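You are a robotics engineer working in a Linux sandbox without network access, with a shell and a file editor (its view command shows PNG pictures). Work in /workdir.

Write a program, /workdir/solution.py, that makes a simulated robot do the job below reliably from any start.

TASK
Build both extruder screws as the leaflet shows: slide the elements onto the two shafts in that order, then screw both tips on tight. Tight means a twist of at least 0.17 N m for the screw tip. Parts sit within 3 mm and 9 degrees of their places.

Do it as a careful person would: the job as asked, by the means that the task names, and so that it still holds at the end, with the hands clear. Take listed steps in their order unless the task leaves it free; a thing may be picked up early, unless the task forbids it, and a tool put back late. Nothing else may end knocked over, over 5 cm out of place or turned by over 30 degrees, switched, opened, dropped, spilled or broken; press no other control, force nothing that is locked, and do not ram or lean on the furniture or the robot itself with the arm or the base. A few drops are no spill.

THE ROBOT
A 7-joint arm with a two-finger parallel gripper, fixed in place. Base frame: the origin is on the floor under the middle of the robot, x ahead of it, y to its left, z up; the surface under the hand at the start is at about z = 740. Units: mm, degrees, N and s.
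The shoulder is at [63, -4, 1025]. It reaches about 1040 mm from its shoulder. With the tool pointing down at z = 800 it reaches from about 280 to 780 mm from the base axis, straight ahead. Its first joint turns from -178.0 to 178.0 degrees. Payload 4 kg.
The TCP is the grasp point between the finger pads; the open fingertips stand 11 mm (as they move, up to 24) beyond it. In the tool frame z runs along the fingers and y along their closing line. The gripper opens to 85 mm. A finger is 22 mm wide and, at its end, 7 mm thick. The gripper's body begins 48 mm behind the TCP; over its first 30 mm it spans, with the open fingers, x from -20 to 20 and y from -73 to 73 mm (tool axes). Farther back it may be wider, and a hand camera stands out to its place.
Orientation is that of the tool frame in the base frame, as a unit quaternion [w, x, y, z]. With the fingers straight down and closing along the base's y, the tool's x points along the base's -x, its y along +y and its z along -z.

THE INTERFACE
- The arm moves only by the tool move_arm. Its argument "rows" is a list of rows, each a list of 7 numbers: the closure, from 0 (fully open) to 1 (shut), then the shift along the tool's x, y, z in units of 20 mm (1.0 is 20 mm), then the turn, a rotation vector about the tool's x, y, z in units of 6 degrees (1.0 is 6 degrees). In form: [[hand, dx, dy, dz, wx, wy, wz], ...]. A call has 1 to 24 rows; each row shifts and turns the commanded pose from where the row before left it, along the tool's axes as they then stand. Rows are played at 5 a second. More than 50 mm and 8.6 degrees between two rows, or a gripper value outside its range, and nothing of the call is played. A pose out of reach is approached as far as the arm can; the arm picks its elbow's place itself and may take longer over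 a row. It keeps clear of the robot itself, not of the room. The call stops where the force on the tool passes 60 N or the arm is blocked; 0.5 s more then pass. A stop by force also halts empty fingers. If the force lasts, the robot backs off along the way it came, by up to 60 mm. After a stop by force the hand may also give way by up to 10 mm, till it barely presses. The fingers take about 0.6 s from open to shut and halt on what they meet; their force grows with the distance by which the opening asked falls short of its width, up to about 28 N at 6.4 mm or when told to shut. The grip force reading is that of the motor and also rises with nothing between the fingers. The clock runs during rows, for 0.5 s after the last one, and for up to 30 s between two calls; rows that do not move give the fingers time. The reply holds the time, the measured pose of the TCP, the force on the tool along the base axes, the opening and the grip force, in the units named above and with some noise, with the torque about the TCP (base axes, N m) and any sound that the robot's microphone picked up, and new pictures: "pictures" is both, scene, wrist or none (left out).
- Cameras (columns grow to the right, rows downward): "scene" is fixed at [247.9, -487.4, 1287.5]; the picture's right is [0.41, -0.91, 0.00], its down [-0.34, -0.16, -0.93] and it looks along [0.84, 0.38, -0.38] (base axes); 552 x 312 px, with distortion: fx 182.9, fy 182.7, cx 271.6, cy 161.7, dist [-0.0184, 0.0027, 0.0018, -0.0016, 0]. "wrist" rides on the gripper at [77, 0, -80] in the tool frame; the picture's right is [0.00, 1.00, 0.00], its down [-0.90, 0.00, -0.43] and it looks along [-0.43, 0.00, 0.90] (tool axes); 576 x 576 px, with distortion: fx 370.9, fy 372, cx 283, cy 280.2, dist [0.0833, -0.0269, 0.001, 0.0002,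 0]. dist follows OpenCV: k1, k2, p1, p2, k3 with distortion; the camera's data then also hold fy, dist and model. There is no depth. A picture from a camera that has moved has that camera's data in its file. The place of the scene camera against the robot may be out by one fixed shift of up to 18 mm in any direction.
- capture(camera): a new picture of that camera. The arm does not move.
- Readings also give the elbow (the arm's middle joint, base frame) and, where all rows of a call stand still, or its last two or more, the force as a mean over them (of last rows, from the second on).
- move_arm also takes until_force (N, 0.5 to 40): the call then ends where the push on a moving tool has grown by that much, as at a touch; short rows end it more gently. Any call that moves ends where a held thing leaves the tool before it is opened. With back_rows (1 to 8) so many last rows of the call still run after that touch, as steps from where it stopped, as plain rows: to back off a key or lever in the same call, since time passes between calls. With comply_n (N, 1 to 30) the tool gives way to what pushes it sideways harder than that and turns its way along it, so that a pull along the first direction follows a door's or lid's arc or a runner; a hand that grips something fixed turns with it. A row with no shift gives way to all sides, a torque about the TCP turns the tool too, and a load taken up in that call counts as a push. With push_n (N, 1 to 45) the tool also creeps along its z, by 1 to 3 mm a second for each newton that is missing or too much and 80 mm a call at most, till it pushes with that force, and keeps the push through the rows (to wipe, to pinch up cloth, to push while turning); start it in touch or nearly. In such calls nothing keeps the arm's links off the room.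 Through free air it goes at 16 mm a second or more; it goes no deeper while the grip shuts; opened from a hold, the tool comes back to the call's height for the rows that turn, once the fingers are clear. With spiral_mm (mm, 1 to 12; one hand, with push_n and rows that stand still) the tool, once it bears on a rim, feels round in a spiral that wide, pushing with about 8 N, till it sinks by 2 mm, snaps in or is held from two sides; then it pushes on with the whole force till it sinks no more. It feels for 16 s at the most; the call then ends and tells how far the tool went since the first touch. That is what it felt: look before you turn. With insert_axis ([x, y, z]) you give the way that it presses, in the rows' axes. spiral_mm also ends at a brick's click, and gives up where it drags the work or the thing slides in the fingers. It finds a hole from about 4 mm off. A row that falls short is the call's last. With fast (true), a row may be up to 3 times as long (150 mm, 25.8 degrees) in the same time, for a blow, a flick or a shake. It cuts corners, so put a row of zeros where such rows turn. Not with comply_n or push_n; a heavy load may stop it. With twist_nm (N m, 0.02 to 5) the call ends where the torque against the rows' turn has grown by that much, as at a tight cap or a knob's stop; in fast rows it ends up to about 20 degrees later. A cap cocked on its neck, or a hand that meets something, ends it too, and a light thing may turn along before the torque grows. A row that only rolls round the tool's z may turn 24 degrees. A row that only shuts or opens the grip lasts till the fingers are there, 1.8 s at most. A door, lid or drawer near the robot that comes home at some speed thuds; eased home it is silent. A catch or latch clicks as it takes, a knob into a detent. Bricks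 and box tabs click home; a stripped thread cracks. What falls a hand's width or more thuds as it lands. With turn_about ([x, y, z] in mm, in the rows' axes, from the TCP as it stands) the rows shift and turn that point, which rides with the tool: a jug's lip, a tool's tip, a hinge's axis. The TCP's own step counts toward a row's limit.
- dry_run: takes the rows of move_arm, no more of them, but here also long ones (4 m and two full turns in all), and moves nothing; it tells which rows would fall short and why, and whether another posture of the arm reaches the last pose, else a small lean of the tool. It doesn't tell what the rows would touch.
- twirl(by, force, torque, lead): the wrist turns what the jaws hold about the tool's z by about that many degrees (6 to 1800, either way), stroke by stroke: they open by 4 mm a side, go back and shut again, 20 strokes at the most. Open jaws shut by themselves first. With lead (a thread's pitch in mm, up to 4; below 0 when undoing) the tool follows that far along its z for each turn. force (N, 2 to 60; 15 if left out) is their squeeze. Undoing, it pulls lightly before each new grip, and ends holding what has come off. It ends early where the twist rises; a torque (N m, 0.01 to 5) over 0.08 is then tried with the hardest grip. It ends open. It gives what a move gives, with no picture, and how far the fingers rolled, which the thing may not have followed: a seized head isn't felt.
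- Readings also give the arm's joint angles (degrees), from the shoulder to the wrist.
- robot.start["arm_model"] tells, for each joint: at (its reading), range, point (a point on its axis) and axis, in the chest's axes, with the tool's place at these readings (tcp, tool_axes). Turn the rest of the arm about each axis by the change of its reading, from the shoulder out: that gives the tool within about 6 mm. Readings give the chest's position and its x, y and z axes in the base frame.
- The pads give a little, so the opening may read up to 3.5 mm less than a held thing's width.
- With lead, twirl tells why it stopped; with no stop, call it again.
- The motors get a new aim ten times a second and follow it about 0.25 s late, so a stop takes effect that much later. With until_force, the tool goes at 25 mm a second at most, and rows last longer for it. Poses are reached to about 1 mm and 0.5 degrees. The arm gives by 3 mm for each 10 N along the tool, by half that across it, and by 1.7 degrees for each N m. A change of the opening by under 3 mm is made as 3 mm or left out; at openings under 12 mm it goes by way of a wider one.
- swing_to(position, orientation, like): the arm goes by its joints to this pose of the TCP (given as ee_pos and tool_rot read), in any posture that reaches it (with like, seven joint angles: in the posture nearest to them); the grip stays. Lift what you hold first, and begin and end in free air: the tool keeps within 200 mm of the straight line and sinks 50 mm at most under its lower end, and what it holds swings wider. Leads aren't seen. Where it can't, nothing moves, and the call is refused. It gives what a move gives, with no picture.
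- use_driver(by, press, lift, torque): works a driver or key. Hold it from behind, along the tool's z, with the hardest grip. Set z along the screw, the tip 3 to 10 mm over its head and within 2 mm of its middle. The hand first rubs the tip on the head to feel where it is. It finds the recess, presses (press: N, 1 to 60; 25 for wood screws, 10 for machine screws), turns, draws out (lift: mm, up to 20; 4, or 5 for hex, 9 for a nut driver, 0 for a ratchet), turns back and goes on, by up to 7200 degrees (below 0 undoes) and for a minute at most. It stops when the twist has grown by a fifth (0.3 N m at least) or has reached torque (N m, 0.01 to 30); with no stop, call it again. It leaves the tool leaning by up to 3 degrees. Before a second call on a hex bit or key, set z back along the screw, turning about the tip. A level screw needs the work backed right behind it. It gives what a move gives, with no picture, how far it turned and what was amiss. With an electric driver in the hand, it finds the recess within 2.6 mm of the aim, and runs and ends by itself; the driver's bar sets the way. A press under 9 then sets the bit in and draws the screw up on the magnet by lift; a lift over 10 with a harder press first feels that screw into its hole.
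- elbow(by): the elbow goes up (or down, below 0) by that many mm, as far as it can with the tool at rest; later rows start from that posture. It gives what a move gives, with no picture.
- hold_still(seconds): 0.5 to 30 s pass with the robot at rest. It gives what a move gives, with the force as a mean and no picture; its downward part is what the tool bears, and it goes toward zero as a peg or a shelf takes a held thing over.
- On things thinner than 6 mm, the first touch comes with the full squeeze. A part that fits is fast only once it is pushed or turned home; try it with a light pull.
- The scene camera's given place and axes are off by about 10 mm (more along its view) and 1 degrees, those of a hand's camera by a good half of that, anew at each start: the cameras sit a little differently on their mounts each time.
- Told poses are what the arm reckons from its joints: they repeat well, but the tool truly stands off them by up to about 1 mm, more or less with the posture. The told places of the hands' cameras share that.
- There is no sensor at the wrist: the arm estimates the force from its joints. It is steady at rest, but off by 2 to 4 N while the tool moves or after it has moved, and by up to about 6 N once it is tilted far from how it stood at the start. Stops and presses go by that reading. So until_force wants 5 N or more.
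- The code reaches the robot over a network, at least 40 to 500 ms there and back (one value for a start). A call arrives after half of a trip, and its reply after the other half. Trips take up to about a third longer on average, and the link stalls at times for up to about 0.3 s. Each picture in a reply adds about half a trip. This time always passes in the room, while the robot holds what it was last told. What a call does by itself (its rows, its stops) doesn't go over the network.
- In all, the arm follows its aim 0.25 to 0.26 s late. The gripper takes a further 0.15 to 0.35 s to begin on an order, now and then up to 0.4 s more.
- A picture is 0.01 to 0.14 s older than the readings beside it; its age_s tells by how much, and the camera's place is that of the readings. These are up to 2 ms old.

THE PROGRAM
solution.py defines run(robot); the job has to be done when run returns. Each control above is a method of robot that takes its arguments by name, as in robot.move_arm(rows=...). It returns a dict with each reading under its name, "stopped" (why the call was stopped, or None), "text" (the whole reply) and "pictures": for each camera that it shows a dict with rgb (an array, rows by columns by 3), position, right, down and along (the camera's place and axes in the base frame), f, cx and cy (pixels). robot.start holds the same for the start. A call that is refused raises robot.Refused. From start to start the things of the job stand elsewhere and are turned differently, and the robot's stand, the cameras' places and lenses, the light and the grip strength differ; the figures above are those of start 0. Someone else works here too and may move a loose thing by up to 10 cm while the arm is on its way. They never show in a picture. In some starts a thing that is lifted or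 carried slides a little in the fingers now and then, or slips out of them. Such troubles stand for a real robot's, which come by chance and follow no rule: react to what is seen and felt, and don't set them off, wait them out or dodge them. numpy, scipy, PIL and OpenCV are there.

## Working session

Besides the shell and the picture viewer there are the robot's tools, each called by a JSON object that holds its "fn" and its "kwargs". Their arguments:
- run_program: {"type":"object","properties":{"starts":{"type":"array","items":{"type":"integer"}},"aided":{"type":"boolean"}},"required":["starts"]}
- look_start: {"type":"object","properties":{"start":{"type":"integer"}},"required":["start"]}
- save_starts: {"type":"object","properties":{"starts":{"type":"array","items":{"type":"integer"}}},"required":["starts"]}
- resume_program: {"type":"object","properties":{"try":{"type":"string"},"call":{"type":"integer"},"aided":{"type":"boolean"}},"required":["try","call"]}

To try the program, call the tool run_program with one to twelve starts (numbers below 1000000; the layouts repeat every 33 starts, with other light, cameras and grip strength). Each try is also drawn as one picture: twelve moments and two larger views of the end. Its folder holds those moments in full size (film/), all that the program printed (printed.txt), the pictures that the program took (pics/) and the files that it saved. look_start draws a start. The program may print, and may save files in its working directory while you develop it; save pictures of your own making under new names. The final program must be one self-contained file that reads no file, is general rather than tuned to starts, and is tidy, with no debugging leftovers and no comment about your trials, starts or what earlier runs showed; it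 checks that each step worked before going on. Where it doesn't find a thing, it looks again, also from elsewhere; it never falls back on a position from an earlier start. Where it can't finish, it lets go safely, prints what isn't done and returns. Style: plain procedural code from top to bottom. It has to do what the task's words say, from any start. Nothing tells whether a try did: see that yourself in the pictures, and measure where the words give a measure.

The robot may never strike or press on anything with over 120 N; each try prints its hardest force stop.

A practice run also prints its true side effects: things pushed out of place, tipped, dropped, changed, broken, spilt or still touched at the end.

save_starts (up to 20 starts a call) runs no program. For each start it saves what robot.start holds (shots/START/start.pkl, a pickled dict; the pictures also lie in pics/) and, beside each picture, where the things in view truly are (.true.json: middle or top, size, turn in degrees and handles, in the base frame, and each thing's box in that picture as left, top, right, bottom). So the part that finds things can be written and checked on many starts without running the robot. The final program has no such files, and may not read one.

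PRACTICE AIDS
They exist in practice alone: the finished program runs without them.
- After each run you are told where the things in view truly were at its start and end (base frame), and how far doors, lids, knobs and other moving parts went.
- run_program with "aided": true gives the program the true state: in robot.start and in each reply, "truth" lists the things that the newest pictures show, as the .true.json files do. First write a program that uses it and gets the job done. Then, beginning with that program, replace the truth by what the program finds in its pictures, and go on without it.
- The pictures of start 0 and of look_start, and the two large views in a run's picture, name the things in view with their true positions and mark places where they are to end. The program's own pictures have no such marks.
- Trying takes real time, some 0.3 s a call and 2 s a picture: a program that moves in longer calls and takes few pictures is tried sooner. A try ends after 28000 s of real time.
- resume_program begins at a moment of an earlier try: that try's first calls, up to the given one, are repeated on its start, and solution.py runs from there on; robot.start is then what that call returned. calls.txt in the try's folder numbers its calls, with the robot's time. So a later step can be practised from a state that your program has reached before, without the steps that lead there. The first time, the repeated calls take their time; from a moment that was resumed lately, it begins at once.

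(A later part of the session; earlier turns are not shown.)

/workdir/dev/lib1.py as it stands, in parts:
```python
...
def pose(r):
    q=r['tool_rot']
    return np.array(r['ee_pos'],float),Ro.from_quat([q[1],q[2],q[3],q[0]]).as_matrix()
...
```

{"fn": "run_program", "kwargs": {"starts": [5,7,6,11,12,13,14,18,22,30], "aided": true}}

```text
start 5: the program ran to its end; ended at 1273 s after 622 calls; force stops 0; side effects: none; picture: runs/036_start5/film.png
truly, at the start (base frame, mm): conveying element middle [542.0, 368.0, 753.0], turned -86.0 degrees; kneading block middle [689.0, 11.0, 750.0], turned 175.0 degrees; reverse element middle [697.0, 289.0, 747.0], turned -129.0 degrees; conveying element middle [467.0, 140.0, 753.0], turned -38.0 degrees; mixing element middle [616.0, 281.0, 748.0], turned 28.0 degrees; kneading block middle [712.0, 224.0, 750.0], turned -43.0 degrees; conveying element middle [604.0, 417.0, 753.0], turned 80.0 degrees; conveying element middle [425.0, -60.0, 753.0], turned 144.0 degrees; kneading block middle [524.0, -41.0, 750.0], turned 21.0 degrees; reverse element middle [602.0, 9.0, 747.0], turned -151.0 degrees; conveying element middle [635.0, 353.0, 753.0], turned 95.0 degrees; mixing element middle [642.0, -144.0, 748.0], turned -65.0 degrees; kneading block middle [679.0, -235.0, 750.0], turned -127.0 degrees; conveying element middle [686.0, 88.0, 753.0], turned 116.0 degrees; screw tip middle [491.0, 341.0, 754.0], turned 18.0 degrees; screw tip middle [413.0, 132.0, 754.0], turned 58.0 degrees
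truly, at the end (base frame, mm): conveying element middle [590.0, 195.0, 911.0], turned -94.0 degrees; kneading block middle [590.0, 105.0, 812.0], turned 88.0 degrees; reverse element middle [590.0, 105.0, 829.0], turned -91.0 degrees; conveying element middle [590.0, 195.0, 849.0], turned -92.0 degrees; mixing element middle [590.0, 195.0, 870.0], turned 27.0 degrees; kneading block middle [590.0, 105.0, 888.0], turned 87.0 degrees; conveying element middle [590.0, 105.0, 911.0], turned 87.0 degrees; conveying element middle [590.0, 105.0, 849.0], turned -92.0 degrees; kneading block middle [590.0, 195.0, 888.0], turned 86.0 degrees; reverse element middle [590.0, 195.0, 829.0], turned 88.0 degrees; conveying element middle [590.0, 105.0, 789.0], turned 90.0 degrees; mixing element middle [590.0, 105.0, 870.0], turned 88.0 degrees; kneading block middle [590.0, 195.0, 812.0], turned -91.0 degrees; conveying element middle [590.0, 195.0, 789.0], turned 89.0 degrees; screw tip middle [590.0, 195.0, 938.0], turned 73.0 degrees; screw tip middle [590.0, 105.0, 938.0], turned -35.0 degrees
Both screws are built and their tips are tight.

start 7: the program ran to its end; ended at 1757 s after 536 calls; force stops 0; side effects: none; picture: runs/036_start7/film.png
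truly, at the start (base frame, mm): conveying element middle [716.0, -132.0, 753.0], turned 42.0 degrees; kneading block middle [741.0, 287.0, 750.0], turned -116.0 degrees; reverse element middle [665.0, 313.0, 747.0], turned 131.0 degrees; conveying element middle [748.0, 159.0, 753.0], turned -134.0 degrees; mixing element middle [484.0, 36.0, 748.0], turned -92.0 degrees; kneading block middle [779.0, -33.0, 750.0], turned 162.0 degrees; conveying element middle [538.0, -44.0, 753.0], turned 117.0 degrees; conveying element middle [551.0, -116.0, 753.0], turned -78.0 degrees; kneading block middle [583.0, -209.0, 750.0], turned -90.0 degrees; reverse element middle [463.0, -185.0, 747.0], turned 19.0 degrees; conveying element middle [687.0, -324.0, 753.0], turned 78.0 degrees; mixing element middle [598.0, 111.0, 748.0], turned 29.0 degrees; kneading block middle [772.0, -142.0, 750.0], turned 74.0 degrees; conveying element middle [548.0, -360.0, 753.0], turned -73.0 degrees; screw tip middle [621.0, 164.0, 754.0], turned -34.0 degrees; screw tip middle [697.0, -267.0, 754.0], turned -28.0 degrees
truly, at the end (base frame, mm): conveying element middle [716.0, -132.0, 753.0], turned 42.0 degrees; kneading block middle [640.0, -95.0, 888.0], turned 90.0 degrees; reverse element middle [640.0, -95.0, 829.0], turned 90.0 degrees; conveying element middle [640.0, -5.0, 789.0], turned 89.0 degrees; mixing element middle [640.0, -95.0, 870.0], turned -150.0 degrees; kneading block middle [640.0, -5.0, 812.0], turned 90.0 degrees; conveying element middle [640.0, -5.0, 849.0], turned 90.0 degrees; conveying element middle [640.0, -95.0, 849.0], turned -90.0 degrees; kneading block middle [640.0, -95.0, 812.0], turned -90.0 degrees; reverse element middle [640.0, -5.0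, 829.0], turned -90.0 degrees; mixing element middle [640.0, -5.0, 870.0], turned -30.0 degrees; kneading block middle [640.0, -5.0, 888.0], turned 93.0 degrees; conveying element middle [640.0, -95.0, 789.0], turned 90.0 degrees; screw tip middle [497.0, 14.0, 750.0], turned 75.0 degrees; screw tip middle [697.0, -267.0, 754.0], turned -28.0 degrees; leaflet middle [942.0, -112.0, 873.0], turned -88.0 degrees
Stopped: no conveying part was found within reach.
Not done: conveying on shaft 1; conveying on shaft 2; tip on shaft 1; tip on shaft 2

start 6: the program ran to its end; ended at 1140 s after 564 calls; force stops 0; side effects: none; picture: runs/036_start6/film.png
truly, at the start (base frame, mm): conveying element middle [671.0, 189.0, 753.0], turned -165.0 degrees; kneading block middle [744.0, 3.0, 750.0], turned 8.0 degrees; reverse element middle [482.0, 12.0, 747.0], turned 26.0 degrees; conveying element middle [593.0, 254.0, 753.0], turned 4.0 degrees; mixing element middle [741.0, 180.0, 748.0], turned 91.0 degrees; kneading block middle [730.0, 286.0, 750.0], turned 167.0 degrees; conveying element middle [697.0, 360.0, 753.0], turned 108.0 degrees; conveying element middle [564.0, -166.0, 753.0], turned -86.0 degrees; kneading block middle [658.0, -190.0, 750.0], turned -106.0 degrees; reverse element middle [549.0, 20.0, 747.0], turned -62.0 degrees; conveying element middle [403.0, -317.0, 753.0], turned -36.0 degrees; mixing element middle [814.0, -138.0, 748.0], turned 142.0 degrees; kneading block middle [560.0, -96.0, 750.0], turned 93.0 degrees; conveying element middle [479.0, -319.0, 753.0], turned 129.0 degrees; screw tip middle [638.0, 135.0, 754.0], turned 157.0 degrees; screw tip middle [592.0, -232.0, 754.0], turned -20.0 degrees
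truly, at the end (base frame, mm): conveying element middle [640.0, -5.0, 789.0], turned 89.0 degrees; kneading block middle [640.0, -5.0, 888.0], turned 86.0 degrees; reverse element middle [640.0, -95.0, 829.0], turned -91.0 degrees; conveying element middle [640.0, -95.0, 789.0], turned 90.0 degrees; mixing element middle [640.0, -5.0, 870.0], turned 87.0 degrees; kneading block middle [640.0, -95.0, 812.0], turned -93.0 degrees; conveying element middle [640.0, -95.0, 911.0], turned -94.0 degrees; conveying element middle [640.0, -5.0, 911.0], turned -95.0 degrees; kneading block middle [640.0, -5.0, 812.0], turned 88.0 degrees; reverse element middle [640.0, -5.0, 829.0], turned -92.0 degrees; conveying element middle [640.0, -95.0, 849.0], turned 88.0 degrees; mixing element middle [640.0, -95.0, 870.0], turned 88.0 degrees; kneading block middle [640.0, -95.0, 888.0], turned 87.0 degrees; conveying element middle [640.0, -5.0, 849.0], turned 87.0 degrees; screw tip middle [640.0, -5.0, 938.0], turned -148.0 degrees; screw tip middle [640.0, -95.0, 938.0], turned -66.0 degrees
Both screws are built and their tips are tight.

start 11: the program ran to its end; ended at 1404 s after 632 calls; force stops 0; side effects: none; picture: runs/036_start11/film.png
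truly, at the start (base frame, mm): conveying element middle [731.0, -5.0, 753.0], turned -97.0 degrees; kneading block middle [491.0, -27.0, 750.0], turned -146.0 degrees; reverse element middle [734.0, 162.0, 747.0], turned -131.0 degrees; conveying element middle [568.0, 285.0, 753.0], turned 90.0 degrees; mixing element middle [495.0, 36.0, 748.0], turned -29.0 degrees; kneading block middle [594.0, 203.0, 750.0], turned -85.0 degrees; conveying element middle [677.0, 147.0, 753.0], turned -77.0 degrees; conveying element middle [543.0, -250.0, 753.0], turned 98.0 degrees; kneading block middle [756.0, -126.0, 750.0], turned -142.0 degrees; reverse element middle [620.0, -154.0, 747.0], turned -175.0 degrees; conveying element middle [632.0, 276.0, 753.0], turned 79.0 degrees; mixing element middle [553.0, -200.0, 748.0], turned 101.0 degrees; kneading block middle [732.0, -241.0, 750.0], turned -61.0 degrees; conveying element middle [691.0, -153.0, 753.0], turned -117.0 degrees; screw tip middle [733.0, 54.0, 754.0], turned 122.0 degrees; screw tip middle [629.0, -266.0, 754.0], turned -179.0 degrees
truly, at the end (base frame, mm): conveying element middle [590.0, 45.0, 789.0], turned 90.0 degrees; kneading block middle [590.0, 45.0, 888.0], turned 87.0 degrees; reverse element middle [590.0, 45.0, 829.0], turned 88.0 degrees; conveying element middle [590.0, 45.0, 911.0], turned 86.0 degrees; mixing element middle [590.0, 45.0, 870.0], turned -152.0 degrees; kneading block middle [590.0, -45.0, 812.0], turned -92.0 degrees; conveying element middle [590.0, 45.0, 849.0], turned -92.0 degrees; conveying element middle [590.0, -45.0, 789.0], turned 88.0 degrees; kneading block middle [590.0, 45.0, 812.0], turned 89.0 degrees; reverse element middle [590.0, -45.0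, 829.0], turned -93.0 degrees; conveying element middle [590.0, -45.0, 849.0], turned 87.0 degrees; mixing element middle [590.0, -45.0, 870.0], turned -34.0 degrees; kneading block middle [590.0, -45.0, 888.0], turned -94.0 degrees; conveying element middle [590.0, -45.0, 911.0], turned -96.0 degrees; screw tip middle [590.0, -45.0, 938.0], turned 120.0 degrees; screw tip middle [590.0, 45.0, 938.0], turned 163.0 degrees
Both screws are built and their tips are tight.

start 12: the program ran to its end; ended at 930 s after 510 calls; force stops 0; side effects: none; picture: runs/036_start12/film.png
truly, at the start (base frame, mm): conveying element middle [693.0, -69.0, 753.0], turned -100.0 degrees; kneading block middle [476.0, 251.0, 750.0], turned 68.0 degrees; reverse element middle [363.0, 228.0, 747.0], turned 78.0 degrees; conveying element middle [574.0, 199.0, 753.0], turned -100.0 degrees; mixing element middle [432.0, 3.0, 748.0], turned 68.0 degrees; kneading block middle [634.0, 133.0, 750.0], turned -165.0 degrees; conveying element middle [460.0, 88.0, 753.0], turned -121.0 degrees; conveying element middle [574.0, -331.0, 753.0], turned 175.0 degrees; kneading block middle [388.0, 61.0, 750.0], turned -171.0 degrees; reverse element middle [397.0, -144.0, 747.0], turned -129.0 degrees; conveying element middle [608.0, -251.0, 753.0], turned -69.0 degrees; mixing element middle [692.0, 100.0, 748.0], turned -112.0 degrees; kneading block middle [506.0, -289.0, 750.0], turned 62.0 degrees; conveying element middle [611.0, -32.0, 753.0], turned -37.0 degrees; screw tip middle [434.0, -53.0, 754.0], turned 45.0 degrees; screw tip middle [444.0, -407.0, 754.0], turned 86.0 degrees
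truly, at the end (base frame, mm): conveying element middle [681.0, 71.0, 754.0], turned -53.0 degrees; kneading block middle [540.0, -45.0, 812.0], turned 87.0 degrees; reverse element middle [540.0, -45.0, 845.0], turned -90.0 degrees; conveying element middle [540.0, -45.0, 789.0], turned -90.0 degrees; mixing element middle [540.0, -45.0, 830.0], turned 150.0 degrees; kneading block middle [394.0, 54.0, 754.0], turned 137.0 degrees; conveying element middle [540.0, -45.0, 865.0], turned 90.0 degrees; conveying element middle [540.0, 45.0, 849.0], turned -90.0 degrees; kneading block middle [375.0, 75.0, 750.0], turned -178.0 degrees; reverse element middle [540.0, 45.0, 829.0], turned -90.0 degrees; conveying element middle [540.0, 45.0, 789.0], turned -90.0 degrees; mixing element middle [540.0, 45.0, 870.0], turned 149.0 degrees; kneading block middle [540.0, 45.0, 812.0], turned 90.0 degrees; conveying element middle [611.0, -32.0, 753.0], turned -37.0 degrees; screw tip middle [434.0, -53.0, 754.0], turned 45.0 degrees; screw tip middle [380.0, -12.0, 754.0], turned 47.0 degrees
Stopped: no mixing part was found within reach.
Not done: mixing on shaft 2; kneading on shaft 1; kneading on shaft 2; conveying on shaft 1; conveying on shaft 2; tip on shaft 1; tip on shaft 2

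start 13: the program ran to its end; ended at 1275 s after 609 calls; force stops 0; side effects: none; picture: runs/036_start13/film.png
truly, at the start (base frame, mm): conveying element middle [727.0, 248.0, 753.0], turned -126.0 degrees; kneading block middle [622.0, 409.0, 750.0], turned 180.0 degrees; reverse element middle [661.0, 234.0, 747.0], turned 169.0 degrees; conveying element middle [595.0, 202.0, 753.0], turned -13.0 degrees; mixing element middle [412.0, 334.0, 748.0], turned 85.0 degrees; kneading block middle [738.0, 66.0, 750.0], turned -117.0 degrees; conveying element middle [683.0, -168.0, 753.0], turned -104.0 degrees; conveying element middle [791.0, -17.0, 753.0], turned 40.0 degrees; kneading block middle [559.0, -155.0, 750.0], turned -104.0 degrees; reverse element middle [464.0, 89.0, 747.0], turned 50.0 degrees; conveying element middle [801.0, -161.0, 753.0], turned 41.0 degrees; mixing element middle [615.0, -191.0, 748.0], turned -70.0 degrees; kneading block middle [552.0, -79.0, 750.0], turned -167.0 degrees; conveying element middle [732.0, 9.0, 753.0], turned -67.0 degrees; screw tip middle [792.0, 233.0, 754.0], turned 97.0 degrees; screw tip middle [745.0, -123.0, 754.0], turned 178.0 degrees
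truly, at the end (base frame, mm): conveying element middle [640.0, 5.0, 849.0], turned -96.0 degrees; kneading block middle [640.0, 95.0, 812.0], turned -91.0 degrees; reverse element middle [640.0, 95.0, 829.0], turned 88.0 degrees; conveying element middle [640.0, 5.0, 789.0], turned 90.0 degrees; mixing element middle [640.0, 5.0, 870.0], turned 88.0 degrees; kneading block middle [640.0, 5.0, 888.0], turned 88.0 degrees; conveying element middle [640.0, 95.0, 789.0], turned -90.0 degrees; conveying element middle [640.0, 95.0, 849.0], turned -92.0 degrees; kneading block middle [640.0, 5.0, 812.0], turned -90.0 degrees; reverse element middle [640.0, 5.0, 829.0], turned -91.0 degrees; conveying element middle [640.0, 95.0, 911.0], turned 86.0 degrees; mixing element middle [640.0, 95.0, 870.0], turned -33.0 degrees; kneading block middle [640.0, 95.0, 888.0], turned 86.0 degrees; conveying element middle [640.0, 5.0, 911.0], turned -93.0 degrees; screw tip middle [640.0, 95.0, 938.0], turned -167.0 degrees; screw tip middle [640.0, 5.0, 938.0], turned 166.0 degrees
Both screws are built and their tips are tight.

start 14: the program ran to its end; ended at 1212 s after 603 calls; force stops 0; side effects: none; picture: runs/036_start14/film.png
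truly, at the start (base frame, mm): conveying element middle [492.0, 148.0, 753.0], turned 89.0 degrees; kneading block middle [682.0, 215.0, 750.0], turned 92.0 degrees; reverse element middle [758.0, 177.0, 747.0], turned -81.0 degrees; conveying element middle [606.0, 142.0, 753.0], turned 8.0 degrees; mixing element middle [524.0, -73.0, 748.0], turned -156.0 degrees; conveying element middle [477.0, 47.0, 753.0], turned 175.0 degrees; conveying element middle [549.0, -133.0, 753.0], turned -164.0 degrees; kneading block middle [785.0, -211.0, 750.0], turned 68.0 degrees; reverse element middle [508.0, -9.0, 747.0], turned -77.0 degrees; conveying element middle [536.0, -244.0, 753.0], turned 55.0 degrees; mixing element middle [755.0, -53.0, 748.0], turned 85.0 degrees; kneading block middle [814.0, -269.0, 750.0], turned 15.0 degrees; conveying element middle [668.0, -154.0, 753.0], turned -135.0 degrees; screw tip middle [748.0, 81.0, 754.0], turned -130.0 degrees; screw tip middle [704.0, -228.0, 754.0], turned 133.0 degrees
truly, at the end (base frame, mm): conveying element middle [640.0, -45.0, 849.0], turned 87.0 degrees; kneading block middle [640.0, 45.0, 888.0], turned 86.0 degrees; reverse element middle [640.0, 45.0, 829.0], turned -92.0 degrees; conveying element middle [640.0, -45.0, 789.0], turned 88.0 degrees; mixing element middle [640.0, 45.0, 870.0], turned -153.0 degrees; kneading block middle [640.0, -45.0, 812.0], turned -91.0 degrees; conveying element middle [640.0, 45.0, 849.0], turned 87.0 degrees; conveying element middle [640.0, 45.0, 911.0], turned 85.0 degrees; kneading block middle [640.0, 45.0, 812.0], turned 87.0 degrees; reverse element middle [640.0, -45.0, 829.0], turned -93.0 degrees; conveying element middle [640.0, 45.0, 789.0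], turned 89.0 degrees; mixing element middle [640.0, -45.0, 870.0], turned 147.0 degrees; kneading block middle [640.0, -45.0, 888.0], turned 85.0 degrees; conveying element middle [640.0, -45.0, 911.0], turned -96.0 degrees; screw tip middle [640.0, 45.0, 938.0], turned -68.0 degrees; screw tip middle [640.0, -45.0, 938.0], turned -175.0 degrees
Both screws are built and their tips are tight.

start 18: the program ran to its end; ended at 1542 s after 646 calls; force stops 0; side effects: none; picture: runs/036_start18/film.png
truly, at the start (base frame, mm): conveying element middle [767.0, 214.0, 753.0], turned 127.0 degrees; kneading block middle [493.0, -109.0, 750.0], turned 17.0 degrees; reverse element middle [741.0, -106.0, 747.0], turned 134.0 degrees; conveying element middle [639.0, 106.0, 753.0], turned 90.0 degrees; mixing element middle [476.0, 47.0, 748.0], turned -99.0 degrees; kneading block middle [498.0, -21.0, 750.0], turned -153.0 degrees; conveying element middle [688.0, 171.0, 753.0], turned 135.0 degrees; conveying element middle [680.0, -191.0, 753.0], turned -36.0 degrees; kneading block middle [602.0, -432.0, 750.0], turned 140.0 degrees; reverse element middle [547.0, -249.0, 747.0], turned -41.0 degrees; conveying element middle [762.0, 21.0, 753.0], turned 64.0 degrees; mixing element middle [702.0, -316.0, 748.0], turned 108.0 degrees; kneading block middle [547.0, -156.0, 750.0], turned 24.0 degrees; conveying element middle [494.0, -366.0, 753.0], turned 1.0 degrees; screw tip middle [514.0, 253.0, 754.0], turned -70.0 degrees; screw tip middle [445.0, -218.0, 754.0], turned 134.0 degrees
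truly, at the end (base frame, mm): conveying element middle [640.0, -95.0, 911.0], turned -94.0 degrees; kneading block middle [640.0, -95.0, 888.0], turned -93.0 degrees; reverse element middle [640.0, -5.0, 829.0], turned 89.0 degrees; conveying element middle [640.0, -5.0, 789.0], turned 89.0 degrees; mixing element middle [640.0, -5.0, 870.0], turned 148.0 degrees; kneading block middle [640.0, -95.0, 812.0], turned -91.0 degrees; conveying element middle [640.0, -5.0, 849.0], turned 87.0 degrees; conveying element middle [640.0, -95.0, 849.0], turned -93.0 degrees; kneading block middle [640.0, -5.0, 888.0], turned 87.0 degrees; reverse element middle [640.0, -95.0, 829.0], turned -90.0 degrees; conveying element middle [640.0, -95.0, 789.0], turned 90.0 degrees; mixing element middle [640.0, -95.0, 870.0], turned -152.0 degrees; kneading block middle [640.0, -5.0, 812.0], turned -94.0 degrees; conveying element middle [640.0, -5.0, 911.0], turned 85.0 degrees; screw tip middle [640.0, -5.0, 938.0], turned -25.0 degrees; screw tip middle [640.0, -95.0, 938.0], turned 20.0 degrees
Both screws are built and their tips are tight.

start 22: the program ran to its end; ended at 1138 s after 527 calls; force stops 0; side effects: none; picture: runs/036_start22/film.png
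truly, at the start (base frame, mm): conveying element middle [519.0, 230.0, 753.0], turned -153.0 degrees; kneading block middle [779.0, 296.0, 750.0], turned 113.0 degrees; reverse element middle [488.0, 348.0, 747.0], turned 140.0 degrees; conveying element middle [782.0, 45.0, 753.0], turned -116.0 degrees; mixing element middle [732.0, 347.0, 748.0], turned 94.0 degrees; kneading block middle [610.0, 221.0, 750.0], turned -78.0 degrees; conveying element middle [696.0, 407.0, 753.0], turned -153.0 degrees; conveying element middle [712.0, 159.0, 753.0], turned -168.0 degrees; kneading block middle [578.0, -254.0, 750.0], turned -84.0 degrees; reverse element middle [479.0, 136.0, 747.0], turned -99.0 degrees; conveying element middle [558.0, -124.0, 753.0], turned 5.0 degrees; mixing element middle [680.0, -187.0, 748.0], turned 159.0 degrees; kneading block middle [605.0, -159.0, 750.0], turned -3.0 degrees; conveying element middle [666.0, -96.0, 753.0], turned -64.0 degrees; screw tip middle [556.0, 61.0, 754.0], turned -163.0 degrees; screw tip middle [493.0, 81.0, 754.0], turned -146.0 degrees
truly, at the end (base frame, mm): conveying element middle [640.0, 5.0, 789.0], turned -92.0 degrees; kneading block middle [640.0, 95.0, 812.0], turned 88.0 degrees; reverse element middle [640.0, 5.0, 829.0], turned 86.0 degrees; conveying element middle [640.0, 95.0, 789.0], turned -92.0 degrees; mixing element middle [640.0, 5.0, 870.0], turned -94.0 degrees; kneading block middle [640.0, 5.0, 888.0], turned -95.0 degrees; conveying element middle [640.0, 5.0, 911.0], turned 85.0 degrees; conveying element middle [640.0, 95.0, 911.0], turned -95.0 degrees; kneading block middle [640.0, 5.0, 812.0], turned -92.0 degrees; reverse element middle [640.0, 95.0, 829.0],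 turned -92.0 degrees; conveying element middle [640.0, 95.0, 849.0], turned -94.0 degrees; mixing element middle [640.0, 95.0, 870.0], turned 85.0 degrees; kneading block middle [640.0, 95.0, 888.0], turned -95.0 degrees; conveying element middle [640.0, 5.0, 849.0], turned -93.0 degrees; screw tip middle [640.0, 5.0, 938.0], turned 164.0 degrees; screw tip middle [640.0, 95.0, 938.0], turned 27.0 degrees
Both screws are built and their tips are tight.

start 30: the program ran to its end; ended at 1331 s after 582 calls; force stops 0; side effects: none; picture: runs/036_start30/film.png
truly, at the start (base frame, mm): conveying element middle [624.0, 201.0, 753.0], turned 20.0 degrees; kneading block middle [687.0, 301.0, 750.0], turned -149.0 degrees; reverse element middle [713.0, -105.0, 747.0], turned 74.0 degrees; conveying element middle [559.0, 313.0, 753.0], turned 131.0 degrees; mixing element middle [751.0, 52.0, 748.0], turned -47.0 degrees; kneading block middle [456.0, 126.0, 750.0], turned 90.0 degrees; conveying element middle [436.0, 295.0, 753.0], turned -15.0 degrees; conveying element middle [638.0, -243.0, 753.0], turned 169.0 degrees; kneading block middle [485.0, -44.0, 750.0], turned -43.0 degrees; reverse element middle [328.0, -122.0, 747.0], turned 3.0 degrees; conveying element middle [716.0, -303.0, 753.0], turned 66.0 degrees; mixing element middle [713.0, 108.0, 748.0], turned 36.0 degrees; kneading block middle [665.0, 16.0, 750.0], turned 28.0 degrees; conveying element middle [449.0, 77.0, 753.0], turned -77.0 degrees; screw tip middle [650.0, 391.0, 754.0], turned 178.0 degrees; screw tip middle [653.0, -154.0, 754.0], turned -146.0 degrees
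truly, at the end (base frame, mm): conveying element middle [590.0, 95.0, 891.0], turned 90.0 degrees; kneading block middle [605.0, 168.0, 750.0], turned 33.0 degrees; reverse element middle [590.0, 5.0, 829.0], turned -92.0 degrees; conveying element middle [590.0, 5.0, 849.0], turned 88.0 degrees; mixing element middle [590.0, 95.0, 870.0], turned -90.0 degrees; kneading block middle [590.0, 5.0, 812.0], turned -91.0 degrees; conveying element middle [590.0, 95.0, 789.0], turned -90.0 degrees; conveying element middle [590.0, 5.0, 789.0], turned -91.0 degrees; kneading block middle [590.0, 95.0, 812.0], turned 90.0 degrees; reverse element middle [590.0, 95.0, 829.0], turned -91.0 degrees; conveying element middle [590.0, 5.0, 911.0], turned -94.0 degrees; mixing element middle [590.0, 5.0, 870.0], turned 27.0 degrees; kneading block middle [590.0, 5.0, 888.0], turned -94.0 degrees; conveying element middle [590.0, 95.0, 849.0], turned -89.0 degrees; screw tip middle [590.0, 5.0, 938.0], turned -156.0 degrees; screw tip middle [590.0, 95.0, 938.0], turned -67.0 degrees
Both screws are built and their tips are tight.
```

```bash
cd /workdir && cat > dev/tr.sh <<'EOF'
#!/bin/bash
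# usage: tr.sh run from-regex to-regex
awk -v a="$2" -v b="$3" '$0~a{f=1} f{print} f&&$0~b&&$0!~a{exit}' runs/$1/trace.txt | grep -v '^      tip' | sed -E 's/ Tz\S+//; s/ j\[[^]]*\]//; s/ r[0-9.]+ / /; s/; the commanded pose.*//; s/np.float64//g; s/\{.until_force.: 8\}//; s/ +$//' | cut -c1-${4:-175}
EOF
chmod +x dev/tr.sh; grep -h DROPPED runs/036_start{30,12,7}/trace.txt | cut -c14-150; grep -n 'DONE' runs/036_start30/trace.txt | sed -n 9,12p; n=$(grep -n 'fit_part mixing 1 DONE' runs/036_start30/trace.txt | cut -d: -f1); dev/tr.sh 036_start30 'fit_part mixing 1 DONE' 'fit_part kneading 0 DONE' | tail -45
```

```text
kneading leaflet [793.  80.] [([788.0, 66.0, 757.0], 135)]
reverse side [536.  91.] [([484.0, 96.0, 747.0], 180)]
conveying leaflet [744.  -1.] [([682.0, 72.0, 754.0], 90)]
mixing plate [566.  -3.] []
kneading side [487.   4.] [([406.0, 43.0, 754.0], 90)]
reverse part [409.  58.] [([419.0, 58.0, 769.0], 39)]
tip side [485.  58.] []
mixing leaflet [850.  57.] []
conveying plate [667.  31.] []
tip side [593. -10.] [([502.0, 44.0, 750.0], 121)]
kneading part [662. 296.] [([654.0, 245.0, 750.0], 180)]
reverse side [591. -84.] [([524.0, -76.0, 747.0], 180)]
376:   # fit_part mixing 0 DONE
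465:   # fit_part mixing 1 DONE
501:   # fit_part kneading 0 DONE
550:   # fit_part kneading 1 DONE
   # fit_part mixing 1 DONE
   # choose_part kneading [780.  65.] doubt3.1 h0 t35->35 back4.0 cost2.3 direct1
324 elbow travel<hover t719.2 [522.4, 127.7, 991.4] h-49 t35 F[5.1, -2.7, 2.5] w41.6 g0.1 {'by': 300}
325  travel<hover t721.7 [769.8, 64.4, 990.9] h0 t35 F[2.3, -1.8, 2.2] w41.6 g0.2
326 VIEW 71 pick<fit_part
   # measure kneading [780.1  65.3] z740.0 -> [778.5  60.3] yaw89.7 c0.01 s0.21  TRUE [('kneading', [789.0, 66.0, 757.0], 28.0, 136)]
   # inspect_part ok1 axisNone TRUE [('kneading', [789.0, 66.0, 757.0], 136)]
327  travel<hover t723.8 [768.8, 60.8, 991.4] h-0 t28 F[2.2, -2.4, 3.5] w41.6 g0.0
328  descend<come_near t725.8 [767.6, 61.2, 813.8] h0 t28 F[2.9, -0.5, 1.3] w41.6 g0.1
329 VIEW 72 pick<fit_part
   # measure kneading [778.5  60.3] z740.0 -> [778.9  64.9] yaw25.6 c0.03 s0.34  TRUE [('kneading', [789.0, 66.0, 757.0], 28.0, 136)]
330  pick<fit_part t729.3 [770.4, 64.3, 767.9] h-0 t28 F[3.2, -2.4, 2.7] w41.6 g0.2
331  set_opening<pick t730.9 [770.5, 64.4, 768.3] h-0 t28 F[3.3, -2.1, 2.6] w28.3 g28.0
332  rise<pick t732.8 [769.0, 64.6, 991.7] h-0 t28 F[1.1, -1.6, 2.1] w28.3 g27.5
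   # pick h-0 t28->28 back4.0 cost1.8 direct1
333 VIEW 73 measure_in_hand<fit_part [('kneading', [787.0, 64.0, 981.0], 21.0, 136)]
   # measure kneading [778.6  64.6] z963.3 -> [777.3  63.5] yaw12.9 c0.10 s0.32  TRUE [('kneading', [787.0, 64.0, 981.0], 21.0, 136)]
   # is_upside_down False
334  travel<go_over_shaft t736.6 [587.3, 87.2, 990.6] h77 t28 F[2.0, -0.3, 2.0] w28.3 g28.2
335  find_shaft_end<thread_element t738.0 [588.5, 87.0, 969.8] h77 t28 F[3.0, 1.1, 2.1] w28.3 g28.0
336  lower<find_shaft_end t741.0 [589.3, 90.8, 956.3] h77 t29 F[2.2, 0.7, 2.6] w28.3 g27.7  stopped in row 11: the force on the tool changed by as much as was asked
337  slide_down<thread_element t741.9 [589.2, 89.9, 957.1] h77 t28 F[1.7, 0.5, 0.6] w28.3 g27.9
338  lower<slide_down t743.9 [589.7, 92.2, 954.5] h77 t29 F[-0.1, 1.1, 2.3] w28.3 g27.6  stopped in row 6: the force on the tool changed by as much as was asked
339  slide_down<thread_element t745.1 [590.6, 91.1, 955.9] h85 t29 F[-0.2, 2.4, 5.6] w28.3 g27.5
340  lower<slide_down t747.5 [592.0, 94.1, 950.2] h85 t29 F[0.8, 0.5, 1.5] w28.0 g28.0  stopped in row 8: the force on the tool changed by as much as was asked
341  slide_down<thread_element t748.9 [590.0, 94.5, 951.5] h69 t29 F[-0.1, 1.2, 0.9] w28.0 g27.0
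342  lower<slide_down t751.9 [590.8, 97.4, 931.4] h69 t29 F[3.1, 2.3, 4.0] w28.0 g28.2
343  lower<slide_down t753.5 [591.2, 100.2, 911.6] h69 t29 F[3.1, 2.8, 1.3] w28.0 g28.3
344  lower<slide_down t755.9 [591.6, 100.3, 899.7] h69 t30 F[3.6, 3.5, 3.7] w28.0 g28.0
345  set_opening<slide_down t757.9 [591.6, 100.4, 899.5] h69 t30 F[2.0, -0.7, 1.3] w42.3 g0.1   ['heard: thud']
   # slide_down True seat878 foot[594.6 108.1 871.1] shafts[592.  101.6]
346  rise<look_at_shafts t759.5 [590.5, 97.8, 991.2] h69 t29 F[1.5, 1.0, 2.0] w42.3 g0.0
347 elbow travel<look_along t762.0 [590.7, 97.9, 991.2] h69 t29 F[0.5, -0.2, 1.3] w42.3 g0.1 {'by': 300}
348  travel<look_along t766.5 [521.4, 128.4, 991.2] h-50 t35 F[4.1, -2.0, 2.0] w42.3 g0.0
349 VIEW 74 look_along<look_at_shafts
   # new_foot_on_shaft None seat878
   # fit_part kneading 0 DONE
```

```bash
cd /workdir && dev/tr.sh 036_start12 'fit_part reverse 0 DONE' 'fit_part reverse 1 DONE' | tail -40
```

```text
223 VIEW 52 pick<fit_part
   # measure reverse [420.4 177.9] z740.0 -> [420.5 177.9] yaw103.6 c0.36 s0.34  TRUE [('reverse', [421.0, 178.0, 763.0], -79.0, 0), ('mixing', [430.0, 180.0, 748.0], -172.0, 
   # inspect_part ok1 axisNone TRUE [('reverse', [421.0, 178.0, 763.0], 0), ('mixing', [430.0, 180.0, 748.0], 0)]
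224  travel<hover t445.9 [420.5, 169.8, 991.2] h91 t35 F[-2.7, -0.1, -0.5] w42.2 g0.0
225  descend<come_near t447.7 [420.1, 171.7, 813.4] h91 t35 F[-2.3, -0.4, 0.0] w42.2 g0.1
226 VIEW 53 pick<fit_part
   # measure reverse [420.5 177.9] z740.0 -> [421.  177.4] yaw101.5 c0.00 s0.38  TRUE [('reverse', [421.0, 178.0, 763.0], -79.0, 0), ('mixing', [430.0, 180.0, 748.0], -172.0, 
227  pick<fit_part t450.9 [421.4, 170.6, 767.9] h91 t35 F[-2.6, -0.3, 2.5] w42.2 g0.1
228  set_opening<pick t452.8 [421.4, 170.6, 768.0] h91 t35 F[-2.5, -0.3, 2.4] w28.4 g23.0
229  rise<pick t454.6 [421.0, 170.2, 991.4] h91 t35 F[-3.0, -0.9, 0.0] w28.4 g23.4
   # pick h91 t35->35 back0.0 cost0.8 direct1
230 VIEW 54 measure_in_hand<fit_part [('reverse', [421.0, 178.0, 987.0], -74.0, 0), ('mixing', [421.0, 180.0, 972.0], -165.0, 0)]
   # measure reverse [420.8 177.1] z963.4 -> [421.5 179.1] yaw-12.3 c0.01 s0.31  TRUE [('reverse', [421.0, 178.0, 987.0], -74.0, 0), ('mixing', [421.0, 180.0, 972.0], -165.0, 
   # is_upside_down False
231 elbow travel<go_over_shaft t457.6 [421.1, 170.3, 991.6] h91 t35 F[-2.5, -0.1, -0.6] w28.4 g23.2 {'by': 300}
232  travel<go_over_shaft t459.8 [537.7, -53.4, 991.4] h73 t35 F[-3.0, -0.1, 0.3] w28.4 g24.0
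233  find_shaft_end<thread_element t461.0 [537.3, -51.7, 969.3] h73 t35 F[-2.3, -1.4, 1.5] w28.4 g24.1
234  lower<find_shaft_end t464.8 [537.2, -54.0, 945.2] h74 t35 F[-1.9, -2.5, 3.9] w28.4 g23.6  stopped in row 16: the force on the tool changed by as much as was asked
235  slide_down<thread_element t465.7 [537.2, -53.4, 946.4] h73 t35 F[-2.3, -4.0, 3.1] w28.4 g23.1
236  lower<slide_down t467.2 [537.3, -53.7, 945.8] h73 t35 F[-3.1, -4.0, 3.4] w28.4 g23.6  stopped in row 5: the force on the tool changed by as much as was asked
237  slide_down<thread_element t468.3 [538.7, -53.9, 946.2] h82 t35 F[-3.9, -2.7, 2.1] w28.4 g24.1
238  lower<slide_down t469.8 [538.6, -54.2, 945.4] h82 t35 F[-4.4, -2.7, 2.7] w28.4 g24.1  stopped in row 5: the force on the tool changed by as much as was asked
239  slide_down<thread_element t471.1 [535.9, -53.0, 946.3] h66 t35 F[-2.7, -3.2, -0.6] w28.4 g24.0
240  lower<slide_down t472.6 [535.9, -53.3, 945.2] h66 t35 F[-3.1, -3.3, 1.1] w28.4 g24.1  stopped in row 5: the force on the tool changed by as much as was asked
241  slide_down<thread_element t474.0 [539.7, -53.6, 946.4] h89 t35 F[-3.6, -2.5, 0.9] w28.4 g23.7
242  lower<slide_down t475.7 [540.1, -54.5, 945.0] h89 t35 F[-3.9, -2.6, 1.6] w28.4 g23.6  stopped in row 5: the force on the tool changed by as much as was asked
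243  slide_down<thread_element t477.3 [534.5, -52.3, 945.8] h57 t35 F[-2.2, -2.1, 0.6] w28.4 g24.3
244  lower<slide_down t478.8 [534.7, -52.5, 944.7] h57 t35 F[-1.7, -2.4, 2.1] w28.4 g23.8  stopped in row 4: the force on the tool changed by as much as was asked
245  slide_down<thread_element t480.6 [541.1, -53.5, 945.8] h97 t35 F[-4.8, -2.9, 1.6] w28.4 g23.5
246  lower<slide_down t482.1 [541.4, -54.4, 944.4] h98 t35 F[-4.1, -2.3, 2.0] w28.4 g23.8  stopped in row 5: the force on the tool changed by as much as was asked
247  slide_down<thread_element t484.3 [534.1, -51.5, 945.2] h49 t35 F[-1.8, -5.1, 1.6] w28.4 g24.1
248  lower<slide_down t486.7 [533.7, -51.9, 933.2] h49 t35 F[-3.2, -3.4, 1.8] w28.4 g24.3  stopped in row 8: the force on the tool changed by as much as was asked
249  lower<slide_down t487.9 [533.7, -51.8, 932.5] h50 t35 F[-1.9, -2.4, -1.3] w28.4 g23.8  stopped in row 3: the force on the tool changed by as much as was asked
250  set_opening<slide_down t489.4 [534.1, -50.7, 932.4] h50 t35 F[-1.3, -1.7, 0.3] w42.2 g0.1
   # slide_down True seat822 foot[539.9 -43.9 904.4] shafts[539.7 -44.5]
251  rise<look_at_shafts t490.4 [533.9, -51.6, 992.6] h50 t35 F[-2.3, 0.0, 0.4] w42.2 g0.1
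252  travel<look_along t494.9 [481.3, 87.0, 992.3] h-55 t35 F[0.2, -0.2, -0.4] w42.2 g0.1
253 VIEW 55 look_along<look_at_shafts
   # new_foot_on_shaft 822.0 seat822
   # fit_part reverse 1 DONE
```

```bash
cd /workdir && wc -l src/*.py && cat dev/mk.sh && cat src/a_*.py src/b_*.py src/c_*.py
```

```text
   41 src/a_head.py
   44 src/b_geo.py
   91 src/c_cam.py
  134 src/d_move.py
   70 src/e_stand.py
  214 src/f_parts.py
  187 src/g_fit.py
  194 src/h_plan.py
   81 src/i_survey.py
  255 src/j_act.py
   48 src/k_main.py
 1359 total
#!/bin/bash
cd /workdir; cat src/[a-z]_*.py dev/tail_log.py "$@" > solution.py; python3 -m py_compile solution.py && python3 -m pyflakes solution.py 2>/dev/null | head
"""Builds the two extruder screws: threads the elements onto the shafts, then screws the tips on."""
from types import SimpleNamespace

import cv2
import numpy as np
from scipy.ndimage import gaussian_filter1d, maximum_filter1d
from scipy.optimize import least_squares
from scipy.spatial.transform import Rotation

# The job, as the leaflet shows it: every step is done on both shafts.
ORDER = ["conveying", "kneading", "reverse", "conveying", "mixing", "kneading", "conveying"]
HEIGHT = {"conveying": 26.0, "kneading": 20.0, "reverse": 14.0, "mixing": 16.0, "tip": 28.0}
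RADIUS = {"conveying": 14.5, "kneading": 14.5, "reverse": 14.5, "mixing": 14.5, "tip": 12.0}
BORE, BORE_MOUTH = 6.3, 7.2
FLIGHT_ANGLE = 22.0
TOP_LOBES = {"kneading": -45.0}
TIGHT = 0.2

# The stand. Its own axes run away from the robot and along the plate to the left.
TABLE_Z, PLATE_Z, SEAT_Z, HEX_TOP_Z, SHAFT_TOP_Z = 740.0, 756.0, 776.0, 924.0, 934.0
PLATE_HALF = np.array([45.0, 95.0])
PLATE_SCREWS = np.array([[-33.0, -83.0], [-33.0, 83.0], [33.0, -83.0], [33.0, 83.0]])
SHAFTS = np.array([[0.0, 45.0], [0.0, -45.0]])
LEAFLET_HALF = 210.0

# The loose parts. One whose sighting has more doubt than SURE is taken to an open place before it is used.
PART_MIDDLE_Z, SAME_PLACE, SURE = 753.0, 20.0, 4.5

# The robot.
SHOULDER = np.array([60.0, 0.0, 1025.0])
UPPER_ARM, FOREARM, WRIST_TO_TCP = 420.8, 314.4, 309.5
FULL_OPENING = 85.0
TRAVEL_Z, LEAN_Z = 992.0, 900.0
TILTS = {35.0: 0.0, 28.0: 0.6, 43.0: 0.6, 21.0: 2.0, 52.0: 2.0, 12.0: 2.0, 0.0: 0.0, -10.0: 2.0, -20.0: 2.0, -32.0: 2.0}
DETOUR, IMPOSSIBLE = 14.0, 100.0


class Trouble(Exception):
    """A step that could not be done."""


# ---------------------------------------------------------------- geometry

def wrap(angle, period=360.0):
    return (angle + period / 2) % period - period / 2


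def direction(angle):
    """Level unit vector(s) at that many degrees from the base's x."""
    a = np.radians(angle)
    return np.stack([np.cos(a), np.sin(a)], -1)


def azimuth(point):
    return np.degrees(np.arctan2(point[1] - SHOULDER[1], point[0] - SHOULDER[0]))


def at_height(xy, z):
    xy = np.asarray(xy, float)
    return np.concatenate([xy[..., :2], np.broadcast_to(z, xy.shape[:-1])[..., None]], -1)


def from_frame(frame, uv):
    """Base x, y of points given in a level frame (x, y, heading)."""
    uv = np.asarray(uv, float)
    return frame[:2] + uv[..., :1] * direction(frame[2]) + uv[..., 1:2] * direction(frame[2] + 90)


def into_frame(frame, xy):
    d = np.asarray(xy, float)[..., :2] - frame[:2]
    return np.stack([d @ direction(frame[2]), d @ direction(frame[2] + 90)], -1)


def tool_axes(heading, tilt):
    """The tool's axes with its camera side toward heading and the fingers swung that way by tilt."""
    c, s = direction(heading)
    ct, st = direction(tilt)
    return np.array([[c * ct, s, c * st], [s * ct, -c, s * st], [st, 0.0, -ct]])


def measured_axes(reading):
    q = reading["tool_rot"]
    return Rotation.from_quat([q[1], q[2], q[3], q[0]]).as_matrix()


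# ---------------------------------------------------------------- the hand's camera

def make_view(picture, reading):
    """A picture with the camera's told place and the state of the hand."""
    u, _, vt = np.linalg.svd(np.array([picture["right"], picture["down"], picture["along"]]).T)
    return SimpleNamespace(
        rgb=np.asarray(picture["rgb"], np.float32), place=np.array(picture["position"], float), axes=u @ vt,
        focal=np.array([picture["f"], picture.get("fy", picture["f"])]),
        middle=np.array([picture["cx"], picture["cy"]]), dist=picture.get("dist", [0.0] * 5),
        tcp=np.array(reading["ee_pos"], float), tool=measured_axes(reading), width=reading["width"])


def take_view(w):
    return make_view(w.robot.capture(camera="wrist")["pictures"]["wrist"], w.reading)


def camera_pose(view, mount):
    """The camera's place and axes, corrected by how it sits on its mount (shift, then turn)."""
    turn = Rotation.from_rotvec(mount[3:], degrees=True).as_matrix()
    return view.place + view.axes @ mount[:3], view.axes @ turn


def project(view, mount, points):
    place, axes = camera_pose(view, mount)
    q = (points - place) @ axes
    depth = np.maximum(q[..., 2], 1.0)
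    x, y = np.clip(q[..., 0] / depth, -1.3, 1.3), np.clip(q[..., 1] / depth, -1.3, 1.3)
    k1, k2, p1, p2, k3 = view.dist
    r2 = x * x + y * y
    gain = 1 + r2 * (k1 + r2 * (k2 + r2 * k3))
    bent = [x * gain + 2 * p1 * x * y + p2 * (r2 + 2 * x * x), y * gain + p1 * (r2 + 2 * y * y) + 2 * p2 * x * y]
    return np.stack(bent, -1) * view.focal + view.middle


def sample(image, pixels):
    pixels = pixels.astype(np.float32)
    return cv2.remap(image, pixels[..., 0], pixels[..., 1], cv2.INTER_LINEAR)


def window(image, offset, size):
    """A square of the image about its middle plus an offset (rows, columns)."""
    middle = (np.array(image.shape) - 1) / 2 + offset
    return cv2.getRectSubPix(image.astype(np.float32, copy=False), (size, size), (float(middle[1]), float(middle[0])))


def level_grid(middle, z, half, step):
    """Points of a level square; rows run along the base's x and columns along its y."""
    ticks = np.arange(-half, half + step / 2, step)
    return at_height(np.stack(np.meshgrid(middle[0] + ticks, middle[1] + ticks, indexing="ij"), -1), z)


def box_corners(xs, ys, zs):
    return np.array([[x, y, z] for x in xs for y in ys for z in zs], float)


def blot(mask, pixels):
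    cv2.fillConvexPoly(mask, cv2.convexHull(np.round(pixels).astype(np.int32)), 0)


def fingertip_z(opening):
    """How far the fingertips stand beyond the TCP."""
    return np.interp(opening, [0, 30, 50, 70, 85], [24.5, 24.0, 22.0, 17.0, 11.0])


def finger_boxes(opening):
    """The two fingers as boxes (x, y and z ranges) in the tool frame."""
    inner, tip = opening / 2, fingertip_z(opening)
    knuckle = np.interp(opening, [0, 47, 85], [62, 67, 74])
    one = [((-11, 11), (inner, inner + 7.5), (tip - 38, tip)),
           ((-8, 8), (inner + 7.5, inner + 14), (tip - 38, tip - 9)),
           ((-19.5, 19.5), (inner - 2, inner + 16), (tip - 60, tip - 38)),
           ((-13.5, 13.5), (inner + 16, inner + 35), (tip - 60, tip - 40)),
           ((-13.5, 13.5), (20, knuckle), (-90, tip - 60))]
    return one + [(xs, (-ys[1], -ys[0]), zs) for xs, ys, zs in one]


def open_sight(view, mount, margin=3):
    """Mask of the pixels that the robot's own hand does not hide."""
    mask = np.ones(view.rgb.shape[:2], np.float32)
    for box in finger_boxes(view.width) + [((-20, 20), (-40, 40), (-78, -46))]:
        blot(mask, project(view, mount, view.tcp + box_corners(*box) @ view.tool.T))
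    return cv2.erode(mask, np.ones((2 * margin + 1,) * 2, np.uint8), borderValue=0)


def table_colour(view):
    """The colour of the bench top, which fills most of the picture's upper half."""
    pixels = view.rgb[:view.rgb.shape[0] // 2:4, ::4].reshape(-1, 3)
    light = pixels.sum(1)
    return np.median(pixels[light > 0.6 * np.percentile(light, 85)], axis=0)
```

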